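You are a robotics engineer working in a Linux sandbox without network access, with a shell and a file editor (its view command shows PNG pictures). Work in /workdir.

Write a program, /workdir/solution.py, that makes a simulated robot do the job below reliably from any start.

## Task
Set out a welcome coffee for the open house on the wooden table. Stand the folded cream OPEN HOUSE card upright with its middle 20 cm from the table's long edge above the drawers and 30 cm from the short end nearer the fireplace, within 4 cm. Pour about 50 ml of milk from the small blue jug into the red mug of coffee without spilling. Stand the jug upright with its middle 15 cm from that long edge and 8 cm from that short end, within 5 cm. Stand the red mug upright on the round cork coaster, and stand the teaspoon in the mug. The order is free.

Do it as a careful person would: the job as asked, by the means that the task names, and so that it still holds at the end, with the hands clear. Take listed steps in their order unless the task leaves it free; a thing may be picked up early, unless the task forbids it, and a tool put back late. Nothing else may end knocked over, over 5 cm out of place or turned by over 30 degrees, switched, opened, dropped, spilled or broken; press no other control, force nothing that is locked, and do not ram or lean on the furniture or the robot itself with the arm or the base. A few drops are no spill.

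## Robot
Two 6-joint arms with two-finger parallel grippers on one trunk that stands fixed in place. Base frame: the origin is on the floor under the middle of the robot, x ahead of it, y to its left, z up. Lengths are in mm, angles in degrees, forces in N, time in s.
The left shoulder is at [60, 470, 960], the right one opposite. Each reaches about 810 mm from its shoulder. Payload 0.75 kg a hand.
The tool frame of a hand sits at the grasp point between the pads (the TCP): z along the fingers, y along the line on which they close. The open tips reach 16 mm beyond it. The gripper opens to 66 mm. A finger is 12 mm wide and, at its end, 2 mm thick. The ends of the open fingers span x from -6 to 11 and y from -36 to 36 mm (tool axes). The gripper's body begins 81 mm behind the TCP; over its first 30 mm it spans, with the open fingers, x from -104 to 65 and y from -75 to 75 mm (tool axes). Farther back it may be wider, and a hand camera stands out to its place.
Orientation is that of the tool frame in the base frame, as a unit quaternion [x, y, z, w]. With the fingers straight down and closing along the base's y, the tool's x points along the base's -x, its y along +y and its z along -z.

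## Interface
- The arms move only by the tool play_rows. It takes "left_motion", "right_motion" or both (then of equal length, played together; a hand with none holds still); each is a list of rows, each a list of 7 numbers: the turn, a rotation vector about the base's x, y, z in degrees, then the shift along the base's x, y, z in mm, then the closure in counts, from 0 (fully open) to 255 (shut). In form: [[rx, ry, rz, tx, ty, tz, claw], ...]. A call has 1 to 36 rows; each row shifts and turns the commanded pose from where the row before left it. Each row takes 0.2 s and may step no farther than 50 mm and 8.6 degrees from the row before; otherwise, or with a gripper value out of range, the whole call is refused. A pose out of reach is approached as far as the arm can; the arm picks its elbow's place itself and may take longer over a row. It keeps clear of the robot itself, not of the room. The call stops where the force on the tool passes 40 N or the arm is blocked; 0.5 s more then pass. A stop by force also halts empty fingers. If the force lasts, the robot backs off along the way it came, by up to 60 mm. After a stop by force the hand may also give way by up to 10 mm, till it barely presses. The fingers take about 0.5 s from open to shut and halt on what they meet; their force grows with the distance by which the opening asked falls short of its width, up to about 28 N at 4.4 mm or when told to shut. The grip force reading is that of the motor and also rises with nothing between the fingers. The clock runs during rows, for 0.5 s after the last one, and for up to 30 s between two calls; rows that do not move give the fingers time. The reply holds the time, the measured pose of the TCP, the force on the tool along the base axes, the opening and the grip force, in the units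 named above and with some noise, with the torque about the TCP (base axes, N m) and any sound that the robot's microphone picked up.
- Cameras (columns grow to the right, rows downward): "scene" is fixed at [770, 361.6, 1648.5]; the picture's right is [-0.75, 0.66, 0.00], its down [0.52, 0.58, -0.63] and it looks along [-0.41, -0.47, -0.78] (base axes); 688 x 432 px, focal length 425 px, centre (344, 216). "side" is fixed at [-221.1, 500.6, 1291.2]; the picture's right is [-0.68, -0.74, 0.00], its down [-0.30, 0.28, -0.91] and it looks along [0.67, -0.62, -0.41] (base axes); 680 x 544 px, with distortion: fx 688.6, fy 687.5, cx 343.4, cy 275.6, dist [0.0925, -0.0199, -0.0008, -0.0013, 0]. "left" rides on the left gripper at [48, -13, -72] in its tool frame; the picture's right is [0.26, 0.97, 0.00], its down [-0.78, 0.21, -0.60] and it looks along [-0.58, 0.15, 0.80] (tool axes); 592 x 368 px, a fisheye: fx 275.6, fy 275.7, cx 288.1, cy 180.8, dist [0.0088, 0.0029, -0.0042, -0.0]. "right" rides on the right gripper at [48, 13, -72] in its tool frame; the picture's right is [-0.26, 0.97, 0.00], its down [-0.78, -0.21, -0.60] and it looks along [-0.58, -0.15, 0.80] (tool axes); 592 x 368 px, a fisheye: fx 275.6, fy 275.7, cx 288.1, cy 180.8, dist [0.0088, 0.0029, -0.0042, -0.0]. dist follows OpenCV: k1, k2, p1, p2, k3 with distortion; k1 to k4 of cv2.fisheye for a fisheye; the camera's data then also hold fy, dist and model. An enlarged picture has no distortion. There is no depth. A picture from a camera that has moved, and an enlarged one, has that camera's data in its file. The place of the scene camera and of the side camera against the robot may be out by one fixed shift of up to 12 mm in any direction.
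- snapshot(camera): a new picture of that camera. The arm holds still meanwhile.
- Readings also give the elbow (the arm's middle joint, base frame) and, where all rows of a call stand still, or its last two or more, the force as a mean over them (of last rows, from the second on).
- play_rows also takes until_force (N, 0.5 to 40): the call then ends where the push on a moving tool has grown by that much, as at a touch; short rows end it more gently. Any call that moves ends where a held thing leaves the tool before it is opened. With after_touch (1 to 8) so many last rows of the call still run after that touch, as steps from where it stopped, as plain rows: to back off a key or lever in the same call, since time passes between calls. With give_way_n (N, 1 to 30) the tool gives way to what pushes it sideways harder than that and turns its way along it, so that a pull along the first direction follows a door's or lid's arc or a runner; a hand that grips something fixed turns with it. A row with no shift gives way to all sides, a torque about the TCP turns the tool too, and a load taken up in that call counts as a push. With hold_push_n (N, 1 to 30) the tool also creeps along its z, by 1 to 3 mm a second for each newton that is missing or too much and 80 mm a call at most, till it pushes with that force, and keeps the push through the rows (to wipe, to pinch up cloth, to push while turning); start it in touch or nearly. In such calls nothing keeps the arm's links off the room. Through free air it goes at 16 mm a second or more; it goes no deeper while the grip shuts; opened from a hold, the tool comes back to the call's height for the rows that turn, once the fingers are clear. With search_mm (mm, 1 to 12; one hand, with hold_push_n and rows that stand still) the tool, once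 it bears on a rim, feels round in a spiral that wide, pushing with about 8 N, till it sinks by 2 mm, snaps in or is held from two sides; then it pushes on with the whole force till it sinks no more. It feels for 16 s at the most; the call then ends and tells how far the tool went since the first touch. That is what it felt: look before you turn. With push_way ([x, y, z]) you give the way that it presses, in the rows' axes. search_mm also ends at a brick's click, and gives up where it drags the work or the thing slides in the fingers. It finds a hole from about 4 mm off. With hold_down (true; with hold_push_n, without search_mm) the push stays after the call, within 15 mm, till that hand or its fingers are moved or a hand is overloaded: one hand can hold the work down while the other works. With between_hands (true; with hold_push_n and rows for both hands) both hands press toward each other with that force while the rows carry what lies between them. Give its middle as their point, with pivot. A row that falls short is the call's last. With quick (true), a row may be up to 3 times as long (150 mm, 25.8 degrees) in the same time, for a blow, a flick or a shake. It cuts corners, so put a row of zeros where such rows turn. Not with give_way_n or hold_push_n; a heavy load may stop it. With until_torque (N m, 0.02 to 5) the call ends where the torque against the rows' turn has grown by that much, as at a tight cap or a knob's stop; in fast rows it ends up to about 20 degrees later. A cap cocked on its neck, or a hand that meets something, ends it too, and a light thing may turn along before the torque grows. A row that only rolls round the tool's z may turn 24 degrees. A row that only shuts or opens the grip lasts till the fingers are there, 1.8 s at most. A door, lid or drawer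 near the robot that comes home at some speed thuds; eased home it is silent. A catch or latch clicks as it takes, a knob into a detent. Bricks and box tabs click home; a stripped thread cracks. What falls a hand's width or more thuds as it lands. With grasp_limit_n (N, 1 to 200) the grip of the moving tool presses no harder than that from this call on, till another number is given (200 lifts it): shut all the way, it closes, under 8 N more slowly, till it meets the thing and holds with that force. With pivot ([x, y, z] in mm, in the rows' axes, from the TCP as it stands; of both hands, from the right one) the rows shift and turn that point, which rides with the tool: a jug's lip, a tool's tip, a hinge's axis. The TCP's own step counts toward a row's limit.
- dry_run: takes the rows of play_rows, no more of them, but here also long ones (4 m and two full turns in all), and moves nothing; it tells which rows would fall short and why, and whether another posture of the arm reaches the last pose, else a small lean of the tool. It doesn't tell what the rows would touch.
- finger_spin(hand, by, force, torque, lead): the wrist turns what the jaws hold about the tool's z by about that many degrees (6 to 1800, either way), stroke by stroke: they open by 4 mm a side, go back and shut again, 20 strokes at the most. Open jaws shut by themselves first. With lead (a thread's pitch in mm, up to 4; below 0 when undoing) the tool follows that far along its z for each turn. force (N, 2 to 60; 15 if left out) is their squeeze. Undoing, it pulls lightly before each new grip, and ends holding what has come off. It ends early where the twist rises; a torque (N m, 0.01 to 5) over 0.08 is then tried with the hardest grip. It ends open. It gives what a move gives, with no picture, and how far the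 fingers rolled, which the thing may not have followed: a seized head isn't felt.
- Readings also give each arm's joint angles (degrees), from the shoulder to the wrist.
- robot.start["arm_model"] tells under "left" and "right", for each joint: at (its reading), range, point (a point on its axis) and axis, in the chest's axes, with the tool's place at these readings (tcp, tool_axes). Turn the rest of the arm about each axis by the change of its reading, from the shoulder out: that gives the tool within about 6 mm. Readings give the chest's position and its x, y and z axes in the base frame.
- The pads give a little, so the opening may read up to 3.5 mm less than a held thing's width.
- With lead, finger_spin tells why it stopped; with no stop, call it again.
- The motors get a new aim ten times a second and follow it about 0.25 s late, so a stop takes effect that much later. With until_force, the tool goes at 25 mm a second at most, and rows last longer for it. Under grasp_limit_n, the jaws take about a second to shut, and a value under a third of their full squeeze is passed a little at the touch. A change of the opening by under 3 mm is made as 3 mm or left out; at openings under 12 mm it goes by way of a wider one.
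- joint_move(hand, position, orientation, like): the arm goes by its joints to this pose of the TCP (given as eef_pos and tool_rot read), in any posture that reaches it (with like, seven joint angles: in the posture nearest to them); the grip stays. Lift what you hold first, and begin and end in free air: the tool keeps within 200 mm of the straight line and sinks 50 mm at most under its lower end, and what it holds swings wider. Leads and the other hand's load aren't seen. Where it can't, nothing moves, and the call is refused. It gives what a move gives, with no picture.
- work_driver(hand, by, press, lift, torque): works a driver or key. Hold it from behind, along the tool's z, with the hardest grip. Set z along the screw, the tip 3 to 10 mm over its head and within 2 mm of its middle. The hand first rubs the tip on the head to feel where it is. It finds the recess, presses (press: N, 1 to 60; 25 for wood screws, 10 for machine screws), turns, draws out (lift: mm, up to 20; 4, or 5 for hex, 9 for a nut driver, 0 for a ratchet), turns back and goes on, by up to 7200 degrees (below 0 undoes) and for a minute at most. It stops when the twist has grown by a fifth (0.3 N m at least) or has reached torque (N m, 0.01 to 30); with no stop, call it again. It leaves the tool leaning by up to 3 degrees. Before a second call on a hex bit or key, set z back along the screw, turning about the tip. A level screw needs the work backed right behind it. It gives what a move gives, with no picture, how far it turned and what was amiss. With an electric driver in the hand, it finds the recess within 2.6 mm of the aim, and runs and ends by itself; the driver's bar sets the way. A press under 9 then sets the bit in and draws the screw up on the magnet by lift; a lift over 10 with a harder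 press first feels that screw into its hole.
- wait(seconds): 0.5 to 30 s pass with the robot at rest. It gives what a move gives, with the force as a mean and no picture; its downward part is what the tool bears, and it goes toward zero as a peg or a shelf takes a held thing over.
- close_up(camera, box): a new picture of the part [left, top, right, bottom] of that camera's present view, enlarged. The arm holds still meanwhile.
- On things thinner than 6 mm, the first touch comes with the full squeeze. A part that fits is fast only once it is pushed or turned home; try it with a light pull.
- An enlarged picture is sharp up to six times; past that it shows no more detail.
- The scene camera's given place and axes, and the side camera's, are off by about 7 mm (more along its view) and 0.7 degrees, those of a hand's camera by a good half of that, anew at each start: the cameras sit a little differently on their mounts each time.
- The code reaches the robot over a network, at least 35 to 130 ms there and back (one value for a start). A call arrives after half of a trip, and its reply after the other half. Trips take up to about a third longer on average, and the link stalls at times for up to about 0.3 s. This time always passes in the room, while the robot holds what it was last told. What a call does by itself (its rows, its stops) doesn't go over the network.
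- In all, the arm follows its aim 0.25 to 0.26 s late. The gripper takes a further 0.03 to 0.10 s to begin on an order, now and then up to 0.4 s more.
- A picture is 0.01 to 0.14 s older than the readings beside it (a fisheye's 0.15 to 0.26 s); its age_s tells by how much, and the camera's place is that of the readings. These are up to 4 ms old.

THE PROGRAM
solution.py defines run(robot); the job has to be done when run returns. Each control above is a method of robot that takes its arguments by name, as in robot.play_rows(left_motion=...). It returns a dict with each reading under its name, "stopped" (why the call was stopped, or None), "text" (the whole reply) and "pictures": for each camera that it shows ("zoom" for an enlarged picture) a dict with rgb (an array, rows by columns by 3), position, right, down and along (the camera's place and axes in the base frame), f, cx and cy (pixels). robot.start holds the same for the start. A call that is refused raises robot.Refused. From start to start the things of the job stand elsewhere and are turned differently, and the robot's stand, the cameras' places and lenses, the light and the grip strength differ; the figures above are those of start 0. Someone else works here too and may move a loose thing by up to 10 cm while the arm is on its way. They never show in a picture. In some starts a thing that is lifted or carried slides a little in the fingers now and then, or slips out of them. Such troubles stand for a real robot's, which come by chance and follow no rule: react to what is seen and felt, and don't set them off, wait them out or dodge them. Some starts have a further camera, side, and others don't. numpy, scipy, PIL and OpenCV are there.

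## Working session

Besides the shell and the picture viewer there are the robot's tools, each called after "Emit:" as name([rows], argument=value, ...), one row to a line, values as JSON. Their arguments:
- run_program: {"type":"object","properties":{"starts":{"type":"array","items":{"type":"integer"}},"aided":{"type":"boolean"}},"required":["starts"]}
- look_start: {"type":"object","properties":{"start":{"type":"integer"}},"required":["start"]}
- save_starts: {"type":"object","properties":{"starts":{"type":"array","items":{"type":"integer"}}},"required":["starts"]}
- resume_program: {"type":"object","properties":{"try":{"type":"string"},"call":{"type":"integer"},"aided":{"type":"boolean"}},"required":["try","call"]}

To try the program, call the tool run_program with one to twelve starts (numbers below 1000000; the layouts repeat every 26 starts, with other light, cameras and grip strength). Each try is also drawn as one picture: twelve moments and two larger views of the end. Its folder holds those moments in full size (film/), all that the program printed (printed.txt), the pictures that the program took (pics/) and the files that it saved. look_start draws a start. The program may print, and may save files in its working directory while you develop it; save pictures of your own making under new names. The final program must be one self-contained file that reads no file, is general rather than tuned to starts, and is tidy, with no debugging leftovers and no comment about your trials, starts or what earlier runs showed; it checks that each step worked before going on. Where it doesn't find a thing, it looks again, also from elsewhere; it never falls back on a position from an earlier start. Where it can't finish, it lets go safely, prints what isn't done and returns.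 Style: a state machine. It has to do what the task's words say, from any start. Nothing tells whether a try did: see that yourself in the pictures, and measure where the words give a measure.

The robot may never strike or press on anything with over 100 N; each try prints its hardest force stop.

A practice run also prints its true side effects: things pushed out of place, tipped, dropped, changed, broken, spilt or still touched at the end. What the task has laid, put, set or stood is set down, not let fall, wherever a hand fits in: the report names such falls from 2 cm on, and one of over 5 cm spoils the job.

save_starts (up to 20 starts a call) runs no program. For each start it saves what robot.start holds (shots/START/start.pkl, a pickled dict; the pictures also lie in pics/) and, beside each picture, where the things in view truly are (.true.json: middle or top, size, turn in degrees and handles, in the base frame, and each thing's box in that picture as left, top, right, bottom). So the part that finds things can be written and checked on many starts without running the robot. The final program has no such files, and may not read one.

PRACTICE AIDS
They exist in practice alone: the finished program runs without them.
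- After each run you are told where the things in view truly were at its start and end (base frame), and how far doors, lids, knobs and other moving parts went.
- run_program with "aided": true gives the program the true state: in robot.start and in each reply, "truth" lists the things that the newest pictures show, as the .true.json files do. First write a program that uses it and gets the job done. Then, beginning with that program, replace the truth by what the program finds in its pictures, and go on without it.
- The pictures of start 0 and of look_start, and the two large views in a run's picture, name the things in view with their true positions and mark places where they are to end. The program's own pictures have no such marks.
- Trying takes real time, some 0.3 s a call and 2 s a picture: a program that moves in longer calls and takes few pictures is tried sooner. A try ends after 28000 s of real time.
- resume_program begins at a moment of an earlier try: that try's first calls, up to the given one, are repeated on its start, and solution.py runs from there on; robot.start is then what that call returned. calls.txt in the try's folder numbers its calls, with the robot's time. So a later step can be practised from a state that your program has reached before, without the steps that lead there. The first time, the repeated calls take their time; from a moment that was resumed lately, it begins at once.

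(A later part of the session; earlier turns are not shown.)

```bash
cd /workdir && ls runs/040_start543 && cat runs/040_start543/printed.txt && head -c 1500 runs/040_start543/calls.txt && wc -l runs/040_start543/calls.txt && cat src/40_arm.py src/45_motion.py
```

```text
calls.txt
film
film.png
pics
printed.txt
solution.py
carry: the left arm was stopped: stopped in row 5 (left hand): the held thing left the tool; the commanded pose is now the measured one
carry: the left arm was stopped: stopped in row 35 (left hand): the held thing left the tool; the commanded pose is now the measured one
carry: the left arm was stopped: stopped in row 6 (left hand): the held thing left the tool; the commanded pose is now the measured one
things are not where they were
the spoon is not to be found
Not done: the spoon does not stand in the mug (54 ml of milk poured)
1 2.9 s joint_move
2 4.7 s play_rows
3 5.6 s joint_move
4 8.0 s play_rows
5 8.0 s close_up
6 8.1 s close_up
7 12.6 s play_rows
8 12.6 s snapshot
9 16.0 s play_rows
10 16.1 s snapshot
11 23.9 s play_rows
12 24.7 s play_rows
13 24.8 s snapshot
14 27.9 s play_rows
15 28.9 s play_rows
16 28.9 s snapshot
17 29.0 s close_up
18 29.1 s close_up
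19 32.8 s play_rows
20 33.8 s play_rows
21 33.8 s snapshot
22 33.9 s close_up
23 34.0 s close_up
24 42.0 s play_rows
25 43.0 s play_rows
26 43.0 s snapshot
27 43.1 s close_up
28 43.2 s close_up
29 47.1 s play_rows
30 48.1 s play_rows
31 48.1 s snapshot
32 48.2 s close_up
33 48.3 s close_up
34 52.5 s play_rows
35 57.0 s play_rows
36 57.2 s snapshot
37 64.0 s play_rows
38 64.1 s snapshot
39 66.9 s play_rows
40 67.0 s snapshot
41 70.1 s play_rows
42 71.1 s play_rows
43 71.1 s snapshot
44 71.2 s close_up
45 71.3 s close_up
46 74.3 s play_rows
47 75.3 s play_rows
48 75.4 s snapshot
49 75.5 s close_up
50 75.5 s close_up
51 79.8 s play_rows
52 80.8 s play_rows
53 80.8 s snapshot
54 80.9 s close_up
55 81.0 s close_up
56 88.4 s play_rows
57 89.4 s play_rows
58 89.4 s snapshot
59 89.5 s close_up
60 89.6 s close_up
61 94.5 s play_rows
62 95.5 s snapshot
63 95.5 s snapshot
64 125.6 s close_up
65 125.7 s close_up
66 126.0 s snapshot
67 126.1 s snapshot
68 137.6 s play_rows
69 144.0 s play_rows
70 144.9 s play_rows
71 145.0 s snapshot
72 145.1 s close_up
73 145.2 s close_up
74 147.2 s play_rows
75 148.2 s wait
76 149.4 s play_rows
77 150.6 s play_rows
78 15830 runs/040_start543/calls.txt
# ----------------------------------------------------------------------------
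# The arm: kinematics and body.
# ----------------------------------------------------------------------------

FULL_OPENING, EMPTY_OPENING = 66.0, 1.0
FLANGE = np.array([[0, 0, 1], [0, 1, 0], [-1, 0, 0.0]])


def box_points(x, y, z, spacing=16.0):
    ticks = [np.linspace(a, b, int((b - a) / spacing) + 2) for a, b in (x, y, z)]
    grid = np.stack(np.meshgrid(*ticks, indexing="ij"), -1)
    on_face = np.ones(grid.shape[:3], bool)
    on_face[1:-1, 1:-1, 1:-1] = False
    return grid[on_face]


# A finger, from its tip back: z, least and greatest x, least and greatest distance from its pad.
FINGER = np.array([(16, -1.7, 8.1, -0.3, 1.4), (-14, -11.9, 14.5, 2.4, 13), (-42, -22, 22, 3, 35),
                   (-58, -20, 24, 3, 42), (-81, -16, 20, 3, 42)])
PALM = [box_points((-28, 32), (-75, 75), (-111, -81)), box_points((36, 65), (-25, 25), (-92, -66)),
        box_points((-104, -30), (-25, 25), (-140, -85)), box_points((-35, 30), (-30, 30), (-235, -111), 25)]
PALM_POINTS = np.vstack(PALM)


def finger_corners(side, opening, sections=FINGER):
    return np.array([[[x0, y0, z], [x1, y0, z], [x1, y1, z], [x0, y1, z]]
                     for z, x0, x1, y0, y1 in sections]) * [1, side, 1] + [0, side * opening / 2, 0]


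@functools.cache
def finger_points(opening):
    rails = [finger_corners(side, opening)[:, k] for side in (1, -1) for k in range(4)]
    return np.vstack([polyline(rail, 7.0) for rail in rails])


class FingerTips:
    """The ends of the two fingers, as the hand's own camera sees them."""

    def __init__(self, opening):
        self.parts = self.body = [Wedge(finger_corners(side, opening, FINGER[:2]).reshape(-1, 3)) for side in (1, -1)]

    def bulk(self, p):
        return np.full(p.shape[:-1], 99.0)


class Wedge:
    """A convex body between four front and four back corners; its back has no outline."""

    kind = "dark"

    def __init__(self, corners):
        self.corners = corners

    def outline(self, eye):
        view = self.corners - eye
        flat = view @ tool_axes(view.mean(0), np.array([1.0, 0, 0]))
        hull = cv2.convexHull((flat[:, :2] / flat[:, 2:]).astype(np.float32), returnPoints=False).ravel()
        points, normals = [], []
        for a, b in zip(hull, np.roll(hull, -1)):
            if min(a, b) < 4:
                line = polyline(self.corners[[a, b]], 1.0)
                line = (line[1:] + line[:-1]) / 2
                n = unit(np.cross(view[a], view[b]))
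                points.append(line)
                normals.append(np.tile(-np.sign(n @ view.mean(0)) * n, (len(line), 1)))
        return np.vstack(points), np.vstack(normals)


class Kinematics:
    """A six-joint arm with a spherical wrist, measured from the robot's own model of itself."""

    JOINTS = [0, 1, 3, 4, 5, 6]

    def __init__(self, model, chest):
        at, axis, point = (np.array(model[k])[self.JOINTS] for k in ("at", "axis", "point"))
        self.low, self.high = np.array(model["range"])[self.JOINTS].T
        self.shoulder = np.round(chest) + point[1]
        self.upper, self.fore = length(point[2] - point[1]), length(point[4] - point[2])
        self.hand = length(model["tcp"] - point[4])
        self.crook = math.degrees(math.acos((point[2] - point[1])[2] / self.upper)) - at[1]
        if (point[2] - point[1])[:2] @ (point[4] - point[1])[:2] < 0:
            self.crook = -self.crook - 2 * at[1]
        mirror = np.sign(axis[0, 2])
        self.signs = np.array([mirror, 1, 1, mirror, 1, mirror])

    def chain(self, q):
        """The tool's pose, and a point on and the axis of each joint."""
        a = q * self.signs
        waist = rot_z(a[0])
        elbow = self.shoulder + waist @ rot_y(a[1] + self.crook)[:, 2] * self.upper
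        fore = waist @ rot_y(a[1] + a[2] - 90)
        wrist = elbow + fore[:, 0] * self.fore
        bent = fore @ rot_x(a[3]) @ rot_y(a[4])
        tool = pose(bent @ rot_x(a[5]) @ FLANGE, wrist + bent[:, 0] * self.hand)
        points = np.array([self.shoulder, self.shoulder, elbow, wrist, wrist, wrist])
        axes = np.array([UP, waist[:, 1], waist[:, 1], fore[:, 0], bent[:, 1], bent[:, 0]]) * self.signs[:, None]
        return tool, points, axes

    def tool(self, q):
        return self.chain(q)[0]

    def jacobian(self, q, point):
        """The twist about a point of the hand for one degree of each joint."""
        _, points, axes = self.chain(q)
        return np.vstack([axes.T, np.radians(np.cross(axes, point - points)).T])

    def solve(self, T):
        """The joint angles for tool poses, with the elbow up and the wrist bent down; NaN where there are none."""
        R = T[..., :3, :3] @ FLANGE.T
        x, y, z = np.moveaxis(T[..., :3, 3] - self.hand * R[..., 0] - self.shoulder, -1, 0)
        cosine = (x * x + y * y + z * z - self.upper ** 2 - self.fore ** 2) / (2 * self.upper * self.fore)
        bend = np.arccos(np.where(np.abs(cosine) < 0.999, cosine, np.nan))
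        raised = np.arctan2(np.hypot(x, y), z) - np.arctan2(self.fore * np.sin(bend), self.upper + self.fore * cosine)
        waist = np.arctan2(y, x)
        cw, sw, cp, sp = (f(a)[..., None] for a in (waist, raised + bend - np.pi / 2) for f in (np.cos, np.sin))
        outward, across = cw * R[..., 0, :] + sw * R[..., 1, :], cw * R[..., 1, :] - sw * R[..., 0, :]
        along, above = cp * outward - sp * R[..., 2, :], sp * outward + cp * R[..., 2, :]
        wrist = [np.arctan2(across[..., 0], -above[..., 0]), np.arccos(np.clip(along[..., 0], -1, 1)),
                 np.arctan2(along[..., 1], along[..., 2])]
        angles = np.degrees(np.stack([waist, raised, bend, *wrist], -1))
        return (angles + [0, -self.crook, self.crook, 0, 0, 0]) * self.signs

    def leeway(self, q):
        """How many degrees the joints are from their limits and a straight wrist. A stretched elbow counts too,
        as its friction then reads like a blow."""
        low = np.maximum(self.low, [-np.inf, -np.inf, -np.inf, -np.inf, 8, -np.inf])
        elbow = np.interp(q[..., 2] - self.crook, (0, 10, 39, 180), (-10, 0, 3, 144))
        return np.nan_to_num(np.minimum(np.minimum(q - low, self.high - q).min(-1), elbow), nan=-99)

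    def skeleton(self, q):
        """Points spread over the hand and along the arm's links."""
        tool, points, _ = self.chain(q)
        hand = np.vstack([PALM_POINTS[::5], finger_points(40)[::8]])
        return np.vstack([apply(tool, hand), polyline(points[1:4], 30)])

    def bodies(self, T, q, opening):
        """The arm as convex clouds of points: the fingers first."""
        points = self.chain(q)[1]
        parts = [finger_corners(side, opening).reshape(-1, 3) for side in (1, -1)] + PALM
        cube = box_points(*[(-30, 30)] * 3, 99)
        links = [np.vstack([points[a] + cube, points[b] + cube]) for a, b in ((2, 3), (1, 2))]
        return [apply(T, part) for part in parts] + links


# ----------------------------------------------------------------------------
# Motion.
# ----------------------------------------------------------------------------

class Trouble(Exception):
    """A step did not work out."""


# How far the command runs ahead of each joint while it turns in its positive and its negative direction.
LEAD = np.array([[0.15, -0.35, 0.1, 0.2, 0.2, 0.2], [-0.15, -2.6, -0.75, -0.2, -0.4, -0.2]])


class Arm:
    """One arm, moved along paths of true joint angles in spite of its soft joints."""

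    def __init__(self, link, name):
        start = link.robot.start
        self.link, self.name, self.other = link, name, None
        self.kinematics = Kinematics(start["arm_model"][name], start["chest position"])
        self.joints = Joints(self.kinematics)
        self.take_in(start)
        self.hand = Placed(np.eye(4), self.joints)
        self.camera = Placed(inv(self.hand.T) @ camera_pose(start["pictures"][name]), self.hand)
        self.reset()
        self.claw, self.load = 255 * (1 - self.opening / FULL_OPENING), None

    def reset(self):
        """Forget the command and what has been learnt about its lead."""
        self.command, self.lead = None, LEAD.copy()

    def take_in(self, reply):
        self.joints.read = np.array(reply[self.name + "_joint angles"], float)[Kinematics.JOINTS]
        self.opening = reply[self.name + "_width"]

    @property
    def q(self):
        return self.joints.read + self.joints.value

    def tool(self, q):
        return self.kinematics.tool(q) @ self.hand.local

    def solve(self, T):
        return self.kinematics.solve(T @ inv(self.hand.local))

    def leeway(self, T):
        return self.kinematics.leeway(self.solve(T))

    def straight(self, poses, leeway, spacing=12.0):
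        """The joint path along straight lines through tool poses; None if the arm cannot follow it."""
        steps = [poses[0]]
        for A, B in zip(poses, poses[1:]):
            twist = twist_between(A, B)
            count = math.ceil(max(length(twist[3:]), 3 * length(twist[:3]), 1) / spacing)
            steps += [twisted(A, twist * k / count) for k in range(1, count + 1)]
        path = self.solve(np.array(steps))
        if self.kinematics.leeway(path[1:]).min() > leeway and np.abs(np.diff(path, axis=0)).max() < 2.5 * spacing:
            return path
        return None

    def anchor(self):
        """Rows count from the commanded pose. Where that isn't known, command the one that holds the arm still."""
        if self.command is None:
            self.command = self.joints.read + self.lead.mean(0)
            T = self.kinematics.tool(self.command)
            with contextlib.suppress(Trouble):
                self.link.call("joint_move", hand=self.name, position=T[:3, 3].tolist(),
                               orientation=Rotation.from_matrix(T[:3, :3]).as_quat().tolist(),
                               like=np.insert(self.command, 2, 0).tolist())
        return self.command

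    def play(self, commands, still=0, **options):
        """Send joint commands, one a row."""
        rows, before = [], self.kinematics.tool(self.anchor())
        for command in commands:
            now = self.kinematics.tool(command)
            twist = twist_between(before, now)
            count = math.ceil(max(length(twist[:3]) / 8.4, length(twist[3:]) / 48, 1e-3))
            rows += [[*map(float, twist / count), round(self.claw)]] * count
            before, self.command = now, command
        rows += [[0.0] * 6 + [round(self.claw)]] * still
        for k in range(0, len(rows), 36):
            reply = self.link.call("play_rows", **{self.name + "_motion": rows[k:k + 36]}, **options)
            if reply["stopped"] or "out of reach" in reply["text"]:
                self.command = None
                raise Trouble(f"the {self.name} arm was stopped: {reply['stopped'] or 'out of reach'}")

    def follow(self, path, speed, learn=True):
        """Go along a joint path at this speed (mm/s), with a gentle start and end."""
        path = np.vstack([self.q, path]) - self.joints.value
        tools = [self.kinematics.tool(q) for q in path]
        steps = [twist_between(A, B) for A, B in zip(tools, tools[1:])]
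        run = np.r_[0, np.cumsum([max(length(s[3:]), 4.5 * length(s[:3]), 1e-3) for s in steps])]
        count = math.ceil(run[-1] / (0.2 * speed)) + 2
        pace = np.minimum(np.minimum(np.arange(count), np.arange(count)[::-1]) + 1, 3)
        marks = np.cumsum(pace) / pace.sum() * run[-1]
        here, ahead, commands = path[0], self.anchor() - path[0], []
        for q in np.stack([np.interp(marks, run, c) for c in path.T], -1):
            ahead = np.clip(ahead + 12 * (q - here), self.lead[1], self.lead[0])
            commands.append(q + ahead)
            here = q
        self.play(commands, still=1)
        if (np.abs(self.command - self.joints.read - LEAD.mean(0)) > (LEAD[0] - LEAD[1]) / 2 + 2.6).any():
            self.reset()
        elif learn and speed <= 80:
            self.learn(ahead == self.lead)

    def learn(self, pulling):
        """Take the present lead of the joints that were last pulled one way as their lead for that way."""
        self.lead = np.where(pulling, self.command - self.joints.read, self.lead)
        least = 0.4 * (LEAD[0] - LEAD[1])
        self.lead[0] = np.where(pulling[1], np.maximum(self.lead[0], self.lead[1] + least), self.lead[0])
        self.lead[1] = np.minimum(self.lead[1], self.lead[0] - least)
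        self.lead = np.clip(self.lead, LEAD - 2, LEAD + 2)

    def settle(self, q, within):
        """Correct the joints one by one until the tool is this near (mm) to where they put it."""
        self.link.call("wait", seconds=0.5)
        for attempt in range(8):
            off = q - self.q
            effect = self.kinematics.jacobian(q, self.hand.at) * [[2], [2], [2], [1], [1], [1]]
            wrong = np.linalg.norm(effect, axis=0) * np.abs(off) > 0.45 * within
            error = length(effect @ off)
            if error < within or not wrong.any():
                return
            if attempt == 4 and error > 2.5 * within:
                self.reset()
            command, pulling = self.anchor(), np.array([wrong & (off > 0), wrong & (off < 0)])
            aim = np.where(wrong, q - self.joints.value + (pulling * self.lead).sum(0), command)
            self.play([(command + aim) / 2, aim], still=1)
            self.learn(pulling)
        if error > 10:
            raise Trouble(f"the {self.name} arm does not get to its aim")

    def relax(self):
        """Stand still with the command drawn back from the joints' lead, so that the arm does not creep."""
        limit = (LEAD[0] - LEAD[1]) / 4
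        command = self.anchor()
        self.play([command + np.clip(self.joints.read + self.lead.mean(0) - command, -limit, limit)], still=1)

    def go(self, poses, speed, within=None, learn=True):
        """Move the tool along straight lines through poses."""
        path = self.straight([self.hand.T, *poses], leeway=-6)
        if path is None:
            raise Trouble(f"the {self.name} arm cannot reach along its way")
        self.follow(path[1:], speed, learn)
        if within:
            self.settle(path[-1], within)

    def set_fingers(self, opening, force=200):
        self.claw = 255 * (1 - opening / FULL_OPENING)
        self.play([], still=3, grasp_limit_n=force)


class Link:
    """The connection to the robot; every reply brings the readings of both arms up to date."""

    def __init__(self, robot):
        self.robot = robot
        self.arms = [Arm(self, name) for name in ("left", "right")]
        self.arms[0].other, self.arms[1].other = self.arms[::-1]

    def call(self, control, **arguments):
        try:
            reply = getattr(self.robot, control)(**arguments)
        except self.robot.Refused as refusal:
            raise Trouble(f"{control} was refused: {refusal}") from refusal
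        for arm in self.arms:
            if arm.name + "_width" in reply:
                arm.take_in(reply)
        return reply
```

```bash
cd /workdir && cat src/60_plan.py
```

```text
# ----------------------------------------------------------------------------
# Planning: clearances, ways through the air and places to look from.
# ----------------------------------------------------------------------------

HOVER, LIFT = 60.0, 20.0
# Distances from other things that must be kept, and that are ample: as a rule, and for fine work.
MARGINS, FINE_MARGINS = (6, 22), (3, 11)


def shortfall(value, least, enough):
    """A cost that is zero for a value that is enough, and forbids one under the least."""
    return np.where(value < least, np.inf, (np.maximum(enough - value, 0) / (enough - least)) ** 2)


def cheapest(options, refine, limit):
    """The best (cost, result) that `refine` makes of (lower bound, option) pairs, of which it tries only a few."""
    best = np.inf, None
    for k, (bound, option) in enumerate(sorted(options, key=first)):
        if bound >= best[0] - 0.03 or k >= (limit if best[1] else 5 * limit):
            break
        best = min(best, refine(option), key=first)
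    return best


def clearance(points, obstacles):
    """The least distance of the points from the things."""
    least = 99.0
    for thing in obstacles:
        local = apply(inv(thing.T), points)
        near = local[((local - thing.shape.middle) ** 2).sum(-1) < (thing.shape.extent + 70) ** 2]
        if len(near):
            least = min(least, thing.shape.gap(near).min())
    return least


def hand_clearance(room, poses, opening, ignore=()):
    """The least distance of the hand in these poses from the things, the trunk and the table."""
    palm = np.vstack([apply(T, PALM_POINTS) for T in poses])
    points = np.vstack([palm] + [apply(T, finger_points(round(opening))) for T in poses])
    obstacles = [t for t in room.things.values() if t not in ignore] + [room.slab]
    return min(clearance(points, obstacles), palm[:, 2].min() - TABLE_Z - 10)


def swept(arm, path):
    """Points of the space that an arm takes up along a joint path."""
    return np.vstack([arm.kinematics.skeleton(q) for q in path])


def arm_clearance(arm, q, points):
    """About how far an arm in a posture is from the other one, which is given by points."""
    return cdist(arm.kinematics.skeleton(q), points).min() - 80


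def path_clearance(room, arm, path, opening, load, hold, touching=()):
    """The least distance from anything else along a joint path. `load` are the things that ride along, and
    `hold` is the pose in the room against which the hand holds them."""
    hands = [arm.tool(q) for q in path]
    gap = min(hand_clearance(room, hands, opening, load), arm_clearance(arm.other, arm.other.q, swept(arm, path[::2])))
    if load:
        cloud = apply(inv(hold), np.vstack([t.cloud for t in load]))
        others = [t for t in room.things.values() if t not in load and t not in touching] + [room.slab]
        gap = min(gap, clearance(np.vstack([apply(T, cloud) for T in hands]), others))
    return gap


def joint_line(a, b, spacing=3.0):
    return np.linspace(a, b, int(np.abs(b - a).max() / spacing) + 2)


def travel(room, arm, goal):
    """Take a hand that holds nothing that could spill through the air to a posture."""
    start, load = arm.q, room.riding_on(arm.hand)
    if np.isnan(goal).any():
        raise Trouble(f"the {arm.name} arm cannot reach its aim")
    lowest = np.vstack([finger_points(round(arm.opening))] + [apply(inv(arm.hand.T), t.cloud) for t in load])

    def room_on(path):
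        height = min(apply(arm.tool(q), lowest)[:, 2].min() for q in path) - TABLE_Z
        return min(height, path_clearance(room, arm, path, arm.opening, load, arm.hand.T))

    ways, at_start = [], room_on([start]) - 2
    enough = min(35, at_start, room_on([goal]) - 2)
    for up, down in sorted(itertools.product((0, 8, 18, 30), repeat=2), key=sum):
        corners = [start, start - [0, up, 0, 0, 0, 0], goal - [0, down, 0, 0, 0, 0], goal]
        path = np.vstack([joint_line(a, b) for a, b in zip(corners, corners[1:])])
        ways.append((room_on(path), path))
        if ways[-1][0] >= enough:
            break
    gap, path = max(ways, key=first)
    if gap < min(3, at_start):
        raise Trouble(f"the {arm.name} arm finds no free way")
    arm.follow(path, 200)


def rest_posture(room, arm):
    """A posture beside the table in which the arm hides least from the fixed cameras."""
    places = [t.at for t in room.things.values()] + [room.middle]
    spots = np.vstack([at + square_grid(60, 30) + 40 * UP for at in places])

    def hidden(q):
        cost = 0.002 * abs(q[0] + 10)
        for name, weight in zip(room.fixed, (1.0, 0.5)):
            lens = Picture(room.lenses[name], room.cameras[name])
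            lens.hide(arm.kinematics.bodies(arm.tool(q), q, FULL_OPENING))
            cost += weight * (1 - lens.read(lens.free, lens.project(spots)).mean())
        return cost

    return min((np.array([waist, shoulder, elbow, 0, 180 - shoulder - elbow, 0.0])
                for waist in (-34, -10, 12) for shoulder, elbow in ((-10, 92), (-32, 112))), key=hidden)


def viewpoints(arm, target, leeway, step=30):
    """Postures well over the table from which the hand's camera looks at a point, and the camera's places."""
    turns = np.array([pose(tool_axes(rot(tilt * heading(toward)) @ -UP, heading(roll))) for tilt, toward, roll
                      in itertools.product((5, 20, 35, 50), range(0, 360, step), range(0, 360, 30))])
    sight = unit([-0.4, 0, 0.9])
    hands = np.concatenate([shifted(turns @ pose(None, -distance * sight - arm.camera.local[:3, 3]), target)
                            for distance in (290, 340, 400, 470, 550, 650)])
    lowest = (hands[:, 2, :3] @ np.vstack([PALM_POINTS, [0, 0, 16]]).T).min(1) + hands[:, 2, 3]
    postures = arm.solve(hands)
    good = (arm.kinematics.leeway(postures) > leeway) & (lowest > TABLE_Z + 180) & (np.abs(postures[:, 3]) < 60)
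    return postures[good], (hands[good] @ arm.camera.local)[:, :3, 3]


def unlike_views(arm, target, count):
    """A few near viewpoints that differ as much as can be."""
    postures, eyes = viewpoints(arm, target, 20)
    if not len(postures):
        return []
    distances = np.linalg.norm(eyes - target, axis=1)
    postures = postures[distances < np.sort(distances)[:80].max() + 1]
    chosen = [arm.q]
    while len(chosen) <= count:
        gaps = np.linalg.norm((postures[:, None] - chosen) * [2, 2, 2, 1.5, 1.5, 0.6], axis=-1)
        chosen.append(postures[gaps[:, 0].argmin() if len(chosen) == 1 else gaps[:, 1:].min(1).argmax()])
    return sorted(chosen[1:], key=lambda q: q[5])


def wall_in_sight(mug_at, eye, screens):
    """The share of the mug's far wall, at the height of the drink, that is seen from a place past convex screens."""
    wall = np.array([MUG_BORE * heading(bearing(eye - mug_at) + a) + 64 * UP for a in range(116, 245, 8)])
    sight = eye - mug_at - wall
    seen = np.linalg.norm((wall + sight * (MUG.height - wall[:, 2:]) / sight[:, 2:])[:, :2], axis=1) < MUG_BORE - 3
    axes = tool_axes(mug_at - eye, UP)

    def flat(points):
        view = (points - eye) @ axes
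        return (view[:, :2] / np.maximum(view[:, 2:], 1) * length(eye - mug_at)).astype(np.float32)

    spots = flat(mug_at + wall).tolist()
    for screen in screens:
        hull = cv2.convexHull(flat(screen))
        seen &= [cv2.pointPolygonTest(hull, spot, True) < -3 for spot in spots]
    return seen.mean()


def lookout(room, arm, busy, screens, shunned):
    """The posture from which an arm best sees the level in the mug past `screens`, clear of the points `busy`
    that the other arm sweeps, and from another side than the bearings in `shunned`."""
    mug = room.things["mug"]
    options = []
    for q, eye in zip(*viewpoints(arm, mug.at + 80 * UP, 10, step=15)):
        coarse = length(eye - mug.at) / 400 / max(length(unit(eye - mug.at)[:2]), 0.1)
        tried = sum(abs(wrap(bearing(eye - mug.at) - side)) < 20 for side in shunned)
        options.append((0.3 * coarse + 3 * (1 - wall_in_sight(mug.at, eye, screens)) + tried + abs(q[3]) / 300, q))

    def refine(option):
        cost, q = option
        return cost + shortfall(arm_clearance(arm, q, busy), 20, 45), [q]

    _, found = cheapest([(cost, (cost, q)) for cost, q in options], refine, len(options))
    return found[0] if found else arm.q


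def reach_cost(arm, hands):
    """Plans made before a grasp keep some leeway for the thing to shift in the fingers."""
    return shortfall(arm.leeway(hands), 1.5 if arm.load else 3, 20)


def access_cost(arm, hands):
    """What it costs in nearness to the arm's limits to take or leave a thing with the hand in these poses."""
    return np.max([reach_cost(arm, T) for T in (hands, backed(hands, HOVER), shifted(hands, LIFT * UP))], axis=0)


def approach_cost(room, hand, grip, ignore):
    """What it costs in nearness to things for the open hand to come to a pose, or to leave it."""
    gap = hand_clearance(room, [backed(hand, d) for d in (0, 20, 40, HOVER)], grip.opening, ignore)
    return shortfall(gap, *grip.margins)


def sweep_cost(room, arm, thing, grip, poses, touching, margins=MARGINS):
    """What it costs in nearness to things and to the arm's limits to move a held thing through poses."""
    path = arm.straight([T @ grip.held for T in poses], leeway=1, spacing=20)
    if path is None:
        return np.inf
    gap = path_clearance(room, arm, path, grip.opening, room.riding_on(thing), thing.T @ grip.held, touching)
    return shortfall(gap, *margins) + shortfall(arm.kinematics.leeway(path).min(), 1, 18)


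def carry_way(room, arm, thing, grip, start, end):
    """The cheapest way for an upright thing, as low over the table as it can be: (cost, poses)."""
    aside = np.cross(unit((end - start)[:3, 3] * [1, 1, 0]), UP)
    # A wide turn may have to go the long way round, for the wrist's sake.
    spins = (0, 180) if abs(wrap(yaw_of(end) - yaw_of(start))) > 60 else (0,)
    options = []

    def raised(T, height):
        return shifted(T, UP * max(0, TABLE_Z + height - apply(T, thing.shape.cloud)[:, 2].min()))

    for height in (LIFT, 35, 75, 120):
        a, b = raised(start, height), raised(end, height)
        for detour, spin in itertools.product((0, 45, -45, 90, -90, 140, -140), spins):
            middle = shifted(blend(a, b, 0.5) @ pose(rot_z(spin)), aside * detour)
            beyond = room.beyond_free_area(middle[:3, 3]) * (detour != 0)
            if beyond < 1.5 * height:
                cost = (height - LIFT) / 30 + abs(detour) / 250 + beyond / 100 + spin / 900
                options.append((cost, (cost, [a, middle, b] + [end] * int(b[2, 3] > end[2, 3] + 2))))

    def refine(option):
        cost, poses = option
        return cost + sweep_cost(room, arm, thing, grip, poses, [room.things.get("coaster")]), poses

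    return cheapest(options, refine, len(options))


class Aim:
    """What is to be done with a held thing: a choice of moves, each a row of its poses with a cost. It is let go
    after the move unless another aim follows. Without `level` it may take any way to the move's beginning."""

    def __init__(self, moves, costs, touching=(), margins=MARGINS, level=True, then=None):
        self.moves, self.costs = np.asarray(moves), np.asarray(costs, float)
        self.touching, self.margins, self.level, self.then = touching, margins, level, then

    def bounds(self, arm, held):
        """A lower bound on the cost of each move, for each of many poses of the hand on the thing."""
        hands = self.moves @ held[:, None, None]
        reach = reach_cost(arm, hands).max(-1)
        if self.then:
            return self.costs + reach + self.then.bounds(arm, held).min(1, keepdims=True)
        return self.costs + np.maximum(reach, reach_cost(arm, backed(hands[:, :, -1], HOVER)))

    def plan(self, room, arm, thing, grip, start, limit=8):
        """Choose a move and the way to it: (cost, (index of the move, way))."""
        costs = self.bounds(arm, grip.held[None])[0]
        if self.level:
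            costs = costs + np.abs(wrap(yaw_of(self.moves[:, 0]) - yaw_of(start))) / 400

        def refine(k):
            move = self.moves[k]
            cost, way = costs[k] + sweep_cost(room, arm, thing, grip, move, self.touching, self.margins), None
            if cost < np.inf and self.then:
                counted = self.then.bounds(arm, grip.held[None]).min()
                cost += self.then.plan(room, arm, thing, grip, move[0], 2)[0] - counted
            elif cost < np.inf:
                cost += approach_cost(room, move[-1] @ grip.held, grip, room.riding_on(thing))
            if cost < np.inf and self.level:
                extra, way = carry_way(room, arm, thing, grip, start, move[0])
                cost += extra
            return cost, (k, way)

        return cheapest(zip(costs, itertools.count()), refine, limit)


def plan_pick(room, thing, grips, aim, limit=8):
    """Choose an arm and a grip that also suit the aim: (cost, (arm, grip, index of the move, way))."""
    options = []
    for arm in room.arms:
        costs = access_cost(arm, thing.T @ np.array([grip.T for grip in grips]))
        for grip, cost in zip(grips, costs):
            if cost < np.inf:
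                cost += grip.cost + approach_cost(room, thing.T @ grip.T, grip, [thing])
            if cost < np.inf:
                options.append((cost + aim.bounds(arm, grip.held[None]).min(), (cost, arm, grip)))

    def refine(option):
        cost, arm, grip = option
        extra, choice = aim.plan(room, arm, thing, grip, thing.T @ grip.T @ inv(grip.held), 3)
        return cost + extra, choice and (arm, grip, *choice)

    return cheapest(options, refine, limit)


def prospects(room, poses, grips, aim):
    """A lower bound on the cost of picking a thing up in each of the poses and going on to the aim."""
    hands, held = np.array([grip.T for grip in grips]), np.array([grip.held for grip in grips])
    own = np.array([grip.cost for grip in grips])
    costs = [access_cost(arm, poses[:, None] @ hands) + own + aim.bounds(arm, held).min(1) for arm in room.arms]
    return np.min(costs, axis=(0, 2))
```

```bash
cd /workdir && grep -v -E "snapshot|close_up" runs/040_start543/calls.txt | awk '$1>=68 && $1<=200' | tr '\n' ';' ; ls runs/040_start543/pics | grep png | tr '\n' ' '; cat dev/hooks.py; cat dev/movetest.py; cat build.sh
```

```text
68 137.6 s play_rows;69 144.0 s play_rows;70 144.9 s play_rows;74 147.2 s play_rows;75 148.2 s wait;76 149.4 s play_rows;77 150.6 s play_rows;78 151.5 s play_rows;82 154.2 s play_rows;83 155.2 s wait;84 156.6 s play_rows;85 157.9 s play_rows;86 159.1 s play_rows;87 160.3 s play_rows;88 161.4 s play_rows;89 162.6 s play_rows;90 163.6 s play_rows;94 165.9 s play_rows;95 167.2 s play_rows;96 169.4 s play_rows;97 170.5 s wait;98 171.6 s play_rows;99 172.6 s play_rows;103 175.1 s play_rows;104 175.8 s joint_move;105 177.2 s play_rows;106 180.0 s play_rows;107 180.9 s play_rows;111 187.9 s play_rows;114 189.7 s play_rows;115 196.1 s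 play_rows;116 197.0 s play_rows;120 199.4 s play_rows;121 200.5 s wait;122 201.6 s play_rows;123 202.8 s play_rows;124 204.0 s play_rows;125 205.2 s play_rows;126 206.1 s play_rows;130 208.8 s play_rows;131 209.9 s wait;132 210.9 s play_rows;136 213.1 s play_rows;137 214.5 s play_rows;138 216.7 s play_rows;139 217.7 s wait;140 218.7 s play_rows;144 221.1 s play_rows;145 228.8 s play_rows;146 229.6 s joint_move;147 231.0 s play_rows;148 233.8 s play_rows;149 234.8 s play_rows;157 243.6 s play_rows;160 275.0 s play_rows;161 278.7 s play_rows;162 279.7 s play_rows;166 282.1 s play_rows;167 283.2 s wait;168 284.4 s play_rows;169 285.5 s play_rows;170 286.7 s play_rows;171 287.9 s play_rows;172 289.0 s play_rows;173 290.2 s play_rows;174 291.2 s play_rows;178 293.8 s play_rows;179 294.9 s wait;180 296.1 s play_rows;181 297.2 s play_rows;182 298.2 s play_rows;186 300.4 s play_rows;187 301.4 s wait;188 302.6 s play_rows;189 304.4 s play_rows;190 305.8 s play_rows;191 307.7 s play_rows;192 308.8 s wait;193 309.8 s play_rows;197 312.6 s play_rows;198 314.4 s play_rows;199 315.4 s play_rows;000_left.png 000_right.png 000_scene.png 000_side.png 006_zoom.png 007_zoom.png 010_left.png 012_left.png 016_left.png 019_left.png 021_zoom.png 022_zoom.png 025_left.png 026_zoom.png 027_zoom.png 032_left.png 033_zoom.png 034_zoom.png 038_left.png 039_zoom.png 040_zoom.png 044_right.png 047_right.png 049_right.png 053_right.png 054_zoom.png 055_zoom.png 059_right.png 060_zoom.png 061_zoom.png 065_right.png 066_zoom.png 067_zoom.png 071_right.png 072_zoom.png 073_zoom.png 076_scene.png 077_side.png 078_zoom.png 080_zoom.png 081_scene.png 082_side.png 088_left.png 089_zoom.png 090_zoom.png 096_left.png 097_zoom.png 098_zoom.png 110_left.png 111_zoom.png 112_zoom.png 120_left.png 121_zoom.png 122_zoom.png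 129_left.png 130_zoom.png 131_zoom.png 133_zoom.png 134_zoom.png 139_left.png 140_zoom.png 141_zoom.png 149_left.png 150_zoom.png 151_zoom.png 156_left.png 157_zoom.png 158_zoom.png 164_left.png 165_zoom.png 166_zoom.png 175_left.png 176_zoom.png 177_zoom.png 178_zoom.png 179_zoom.png 180_zoom.png 181_zoom.png 183_zoom.png 184_zoom.png 189_left.png 190_zoom.png 191_zoom.png 202_left.png 203_zoom.png 204_zoom.png 210_left.png 211_zoom.png 212_zoom.png 222_left.png 223_zoom.png 224_zoom.png 228_left.png 229_zoom.png 230_zoom.png 243_left.png 244_zoom.png 245_zoom.png 249_left.png 250_zoom.png 251_zoom.png 254_zoom.png 255_zoom.png 259_left.png 260_zoom.png 261_zoom.png 273_left.png 274_zoom.png 275_zoom.png 279_left.png 280_zoom.png 281_zoom.png 294_left.png 295_zoom.png 296_zoom.png 303_left.png 304_zoom.png 305_zoom.png 306_zoom.png 307_zoom.png 308_zoom.png 309_zoom.png 311_zoom.png 312_zoom.png 313_zoom.png 314_zoom.png 315_zoom.png 317_zoom.png 320_left.png 321_zoom.png 322_zoom.png 323_zoom.png 324_zoom.png 325_zoom.png 326_zoom.png 327_scene.png 330_left.png 331_zoom.png 332_zoom.png 338_left.png 339_zoom.png 340_zoom.png 341_zoom.png 342_zoom.png 343_zoom.png 344_zoom.png 348_left.png 349_zoom.png 350_zoom.png 351_zoom.png 352_zoom.png 353_zoom.png 354_zoom.png 356_zoom.png 357_zoom.png 358_zoom.png 359_zoom.png 360_zoom.png 362_zoom.png 365_left.png 366_zoom.png 367_zoom.png 368_zoom.png 369_zoom.png 370_zoom.png 371_zoom.png 372_scene.png 375_left.png 376_zoom.png 377_zoom.png 378_zoom.png 379_zoom.png 380_zoom.png 381_zoom.png 384_left.png 385_zoom.png 386_zoom.png 387_zoom.png 388_zoom.png 389_zoom.png 391_zoom.png 392_scene.png 395_left.png 396_zoom.png 397_zoom.png 398_zoom.png 399_zoom.png 400_zoom.png 401_zoom.png 404_left.png 405_zoom.png 406_zoom.png 407_zoom.png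 408_zoom.png 409_zoom.png 410_zoom.png 411_scene.png 414_left.png 415_zoom.png 416_zoom.png 417_zoom.png 418_zoom.png 419_zoom.png 420_zoom.png 424_left.png 425_zoom.png 426_zoom.png 427_zoom.png 428_zoom.png 429_zoom.png 431_zoom.png 432_scene.png 435_left.png 436_zoom.png 437_zoom.png 438_zoom.png 439_zoom.png 440_zoom.png 441_zoom.png 444_left.png 445_zoom.png 446_zoom.png 447_zoom.png 448_zoom.png 449_zoom.png 450_zoom.png 451_scene.png 454_left.png 455_zoom.png 456_zoom.png 457_zoom.png 458_zoom.png 459_zoom.png 460_zoom.png 464_left.png 465_zoom.png 466_zoom.png 467_zoom.png 468_zoom.png 469_zoom.png 470_zoom.png 471_scene.png 474_left.png 475_zoom.png 476_zoom.png 477_zoom.png 478_zoom.png 479_zoom.png 480_zoom.png 485_left.png 486_zoom.png 487_zoom.png 496_left.png 497_zoom.png 498_zoom.png 511_left.png 512_zoom.png 513_zoom.png 527_left.png 528_zoom.png 529_zoom.png 537_left.png 538_zoom.png 539_zoom.png 545_left.png 546_zoom.png 547_zoom.png 555_left.png 556_zoom.png 557_zoom.png 561_left.png 562_zoom.png 563_zoom.png 565_zoom.png 566_zoom.png 571_left.png 572_zoom.png 573_zoom.png 579_left.png 580_zoom.png 581_zoom.png 585_left.png 586_zoom.png 587_zoom.png 596_left.png 597_zoom.png 598_zoom.png 606_left.png 607_zoom.png 608_zoom.png 613_left.png 614_zoom.png 615_zoom.png 622_left.png 623_zoom.png 624_zoom.png 628_left.png 629_zoom.png 630_zoom.png 632_zoom.png 633_zoom.png 638_right.png 639_zoom.png 640_zoom.png 641_zoom.png 642_zoom.png 643_zoom.png 648_left.png 649_zoom.png 650_zoom.png 655_left.png 656_zoom.png 657_zoom.png 664_left.png 665_zoom.png 666_zoom.png 673_left.png 674_right.png 675_zoom.png 676_zoom.png 687_left.png 688_right.png 689_zoom.png 690_zoom.png 698_left.png 699_right.png 700_zoom.png 701_zoom.png 715_left.png 716_right.png 717_zoom.png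 718_zoom.png 719_zoom.png 720_zoom.png 721_zoom.png 729_left.png 730_right.png 731_zoom.png 732_zoom.png 733_zoom.png 734_zoom.png 735_zoom.png 741_left.png 742_right.png 743_zoom.png 744_zoom.png 745_zoom.png 746_zoom.png 747_zoom.png 753_left.png 754_right.png 755_zoom.png 756_zoom.png 757_zoom.png 758_zoom.png 759_zoom.png 766_left.png 767_right.png 768_zoom.png 769_zoom.png 770_zoom.png 771_zoom.png 772_zoom.png 780_left.png 781_right.png 782_zoom.png 783_zoom.png 784_zoom.png 785_zoom.png 786_zoom.png 792_left.png 793_right.png 794_zoom.png 795_zoom.png 796_zoom.png 797_zoom.png 798_zoom.png 804_left.png 805_right.png 806_zoom.png 807_zoom.png 808_zoom.png 809_zoom.png 810_zoom.png 816_left.png 817_right.png 818_zoom.png 819_zoom.png 820_zoom.png 821_zoom.png 822_zoom.png 830_left.png 831_right.png 832_zoom.png 833_zoom.png 834_zoom.png 835_zoom.png 836_zoom.png 841_left.png 842_right.png 843_zoom.png 844_zoom.png 851_left.png 852_right.png 853_zoom.png 854_zoom.png 862_left.png 863_right.png 864_zoom.png 865_zoom.png 869_left.png 870_zoom.png 871_zoom.png 875_zoom.png 876_zoom.png 

# ======================= development hooks (never in the final program) =======================
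import pickle, time, traceback, os
np.set_printoptions(precision=1, suppress=True, linewidth=220)
NAMES={'jug':'milk jug','mug':'mug','card':'open house sign','coaster':'coaster','spoon':'teaspoon'}
class H: n=0; t=0.0; truth={}; log=None; calls=[]; job=None; dumps=True; record=True; out='.'; cpu=0; stop=None
def say(*a):
    if H.log is None: H.log=open(H.out+'/log.txt','w')
    print('[%3d %5.0f]'%(H.n,H.t),*a,file=H.log,flush=True)
def true_pose(n,t):
    c=np.array(t['centre']); y=t['yaw']
    if n=='mug': c=c-18.6*heading(y)
    if n=='jug': c=c-18.9*heading(y)
    if n=='spoon': c=c+48*heading(y); y+=180
    return standing(c,y,t['foot_top_z'][0])
def draw(pic,things,mask=True):
    im=np.clip(pic.rgb[:,:,::-1],0,255).astype(np.uint8).copy()
    if mask: im[pic.free<0.5]=im[pic.free<0.5]*0.85+[25,0,25]
    for t in things:
        for k,p,n in t.outline(pic.eye):
            u=np.round(pic.project(p)).astype(int); ok=(u>=0).all(1)&(u[:,0]<im.shape[1])&(u[:,1]<im.shape[0])
            im[u[ok,1],u[ok,0]]=(0,255,0)
    return im
def dump(pics,things,tag=''):
    if not H.dumps or not pics: return
    ims=[draw(p,things) for p in pics]; h=max(i.shape[0] for i in ims)
    cv2.imwrite(H.out+'/v%03d%s.jpg'%(H.n,tag),np.hstack([np.pad(i,((0,h-i.shape[0]),(0,0),(0,0))) for i in ims]))
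def errs(room):
    out=''
    for n,t in room.things.items():
        if NAMES[n] in H.truth and t.parent is room.table:
            T=true_pose(n,H.truth[NAMES[n]]); out+=' %s(%.0f %.0f %.0f)'%(n[:3],*(t.at-T[:3,3])[:2],wrap((t.yaw-bearing(T[:3,0]))*360/max(t.shape.turns,1))*t.shape.turns/360)
    return out
def _pack(reply):
    r={k:v for k,v in reply.items() if k!='pictures'}
    r['pictures']={c:{**d,'rgb':cv2.imencode('.png',np.asarray(d['rgb'],np.uint8),[cv2.IMWRITE_PNG_COMPRESSION,1])[1]} for c,d in (reply.get('pictures') or {}).items()}
    return r
def _rec(x):
    with open('calls.pkl','ab') as f: pickle.dump(x,f)
class _Spy:
    def __init__(s,robot):
        s._r=robot; s.start=robot.start; s.Refused=robot.Refused
        if H.record: _rec(('start',{},_pack(robot.start)))
        s._see(robot.start)
    def _see(s,reply):
        H.t=reply.get('t',H.t)
        for t in reply.get('truth') or []:
            if 'centre' in t: H.truth[t['name']]=t
    def __getattr__(s,control):
        def call(**a):
            try: reply=getattr(s._r,control)(**a)
            except s.Refused as e:
                H.record and _rec((control,a,str(e))); say('REFUSED',control,e); raise
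            H.n+=1; s._see(reply)
            if H.record: _rec((control,a,_pack(reply)))
            extra=[k for k in reply if 'sound' in k or 'heard' in k]
            if reply.get('stopped') or extra or 'out of reach' in reply['text']: say('REPLY',control,reply.get('stopped'),[(k,reply[k]) for k in extra],reply['text'][:200] if 'out of reach' in reply['text'] else '')
            return reply
        return call
def _wrap(owner,name):
    old=getattr(owner,name) if owner is not None else globals()[name]
    def deco(f):
        @functools.wraps(old)
        def new(*a,**k): return f(old,*a,**k)
        if owner is None: globals()[name]=new
        else: setattr(owner,name,new)
    return deco
def _state(old,job):
    e=job.errand; say('==',old.__name__,e.name if e else '','cpu %.0f'%(time.process_time()-H.cpu))
    try: return old(job)
    except Trouble as t: say('TROUBLE',t); raise
for _n in 'survey inspect search find_table choose check post_lookout approach grasp lift carry pour straighten lower put_down release withdraw recover sink finish report'.split():
    if hasattr(Job,_n): _wrap(Job,_n)(_state)
@_wrap(None,'adjust')
def _(old,belief,pictures,things,*a,**k):
    cov,shares=old(belief,pictures,things,*a,**k); H.shares=dict(zip(things,shares)); return cov,shares
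@_wrap(Room,'fit')
def _(old,room,pictures):
    cov,v=old(room,pictures)
    say('  fit',' '.join('%s%s:%s'%(n[:3],{True:'+',False:'!',None:'?'}[v[n]],','.join('%.1f/%.1f'%tuple(x) for x in H.shares[room.things[n]].sum(0))) for n in v)); return cov,v
@_wrap(Room,'observe')
def _(old,room,arms,*a,**k):
    before={n:t.local for n,t in room.things.items()}
    pics=old(room,arms,*a,**k); dump(pics,room.things.values())
    held=''.join(' HELD %s slid %s lean %.1f low %.1f w %.1f'%(n,twist_between(before[n],t.local),lean(t.T),t.cloud[:,2].min()-TABLE_Z,arm.opening) for n,t in room.things.items() for arm in room.arms if t.parent is arm.hand)
    e=H.job.errand
    if held and e: held+=' tips %.1f'%tips_apart(e.hold,e.grip.held)
    say('  obs',''.join(a.name[0] for a in arms),errs(room),'hand',*[a.hand.value for a in arms],held,'missing %s'%room.missing if room.missing else ''); return pics
@_wrap(Room,'seek')
def _(old,room,name,pictures):
    t=room.things[name]; T=t.T; s0=sum(agreement(p,t,np.zeros((1,6)))[0] for p in pictures); r=old(room,name,pictures)
    say('  seek',name,r,'%.2f -> %.2f'%(s0,sum(agreement(p,t,np.zeros((1,6)))[0] for p in pictures)),twist_between(T,t.T),'lean %.1f z %.1f'%(lean(t.T),t.at[2]-TABLE_Z)); return r
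@_wrap(Room,'seek_spoon_in_mug')
def _(old,room,pictures):
    old(room,pictures); s=room.things.get('spoon')
    if s is not None and s.shape is DIPPED_SPOON:
        say('  dipped turn %.0f slope %.0f'%(bearing(s.local[:3,0]),90-lean(s.local)),np.array([100*handle_shows(p,s.T[None])[0] for p in pictures]),'spoon' in room.sighted)
@_wrap(Room,'calibrate_mount')
def _(old,room,arm,pictures):
    r=old(room,arm,pictures); say('  mount',arm.name,r,arm.camera.value,list(H.shares.values())[0][...,0].ravel()); return r
@_wrap(None,'find_corner')
def _(old,pictures,inside,blockers):
    t0=time.process_time(); score,T=old(pictures,inside,blockers); out=''
    if T is not None:
        out='at %s yaw %.1f'%(T[:2,3],yaw_of(T))
        c=H.job.room.things.get('coaster')
        if c: out+=' coaster at %s'%(apply(inv(T),c.at)[:2]*[1,-1])
    say('  corner %.2f'%score,out,'%d pictures %.0f s'%(len(pictures),time.process_time()-t0)); return score,T
@_wrap(None,'waterline')
def _(old,picture,mug,blockers):
    s=old(picture,mug,blockers); H.lev.append((picture,s)); return s
@_wrap(Room,'level')
def _(old,room,arm,low,high):
    H.lev=[]; level=None
    try: level=old(room,arm,low,high); return level
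    finally:
        say('  level',level and round(level,2),'in %.1f..%.1f'%(low,high),' '.join('%.1f:%.2f'%(LEVELS[s.argmax()],s.max()) for p,s in H.lev),'tilt %.1f'%H.job.milk.tilt); dump([p for p,s in H.lev],[],'lev')
@_wrap(Job,'next_errand')
def _(old,job,waiting):
    t0=time.process_time(); e=old(job,waiting)
    if e: say('  errand',e.name,e.arm.name,e.aim.func.__name__,'hand lean %.0f'%(180-lean(e.grip.T)),'at',e.grip.T[:3,3],'leeway %.0f'%e.arm.leeway(e.thing.T@e.grip.T),'move',e.move,'%.0f s'%(time.process_time()-t0))
    return e
@_wrap(Job,'__init__')
def _(old,job,robot):
    H.job=job; old(job,robot)
@_wrap(Arm,'set_fingers')
def _(old,arm,*a,**k):
    old(arm,*a,**k); say('  fingers',a,'->',arm.opening)
@_wrap(Arm,'go')
def _(old,arm,poses,*a,**k):
    n=H.n; old(arm,poses,*a,**k); say('  go %d calls, off'%(H.n-n),twist_between(poses[-1],arm.hand.T),'lead',arm.lead[:,1:3].T.ravel())
@_wrap(None,'run')
def _(old,robot):
    H.cpu=time.process_time()
    try: old(_Spy(robot))
    except Exception as e:
        if type(e).__name__!='Halt': say('CRASH',traceback.format_exc())
        raise
    finally:
        job=H.job
        if job and job.room.corner is not None:
            say('END poured %.1f'%job.milk.poured,' '.join('%s%s'%(n,job.room.measures(t.at)) for n,t in job.room.things.items()))


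# believe each thing elsewhere once, just before it is wanted
_rng=np.random.default_rng(int(time.time())); _moved=set()
def _displace(job,name):
    room=job.room; t=room.things[name]
    for k in range(400):
        T=standing(t.at+_rng.uniform(45,100)*heading(_rng.uniform(0,360)),t.yaw+_rng.uniform(-35,35),TABLE_Z)
        trial=Thing(SHAPES[name],T); others=[o for o in room.things.values() if not o.rides_on(t)]
        if room.beyond_free_area(trial.cloud).max()<25 and clearance(trial.cloud,others)>15 and clearance(np.vstack([o.cloud for o in others]),[trial])>15:
            say('DISPLACED',name,twist_between(t.T,T)); print('displaced',name); t.place(T,room.table); return
@_wrap(Job,'next_errand')
def _(old,job,waiting):
    name=waiting[0]
    if name=='mug' and 'coaster' not in _moved and _rng.random()<0.5: name='coaster'
    if name!='card' and name not in _moved:
        _moved.add(name); _displace(job,name)
    return old(job,waiting)
#!/bin/bash
# build.sh : solution.py = parts.  build.sh dev/hooks.py : with the logging hooks appended
cd /workdir
cat src/*.py $@ > solution.py
python -m py_compile solution.py && wc -l solution.py
```

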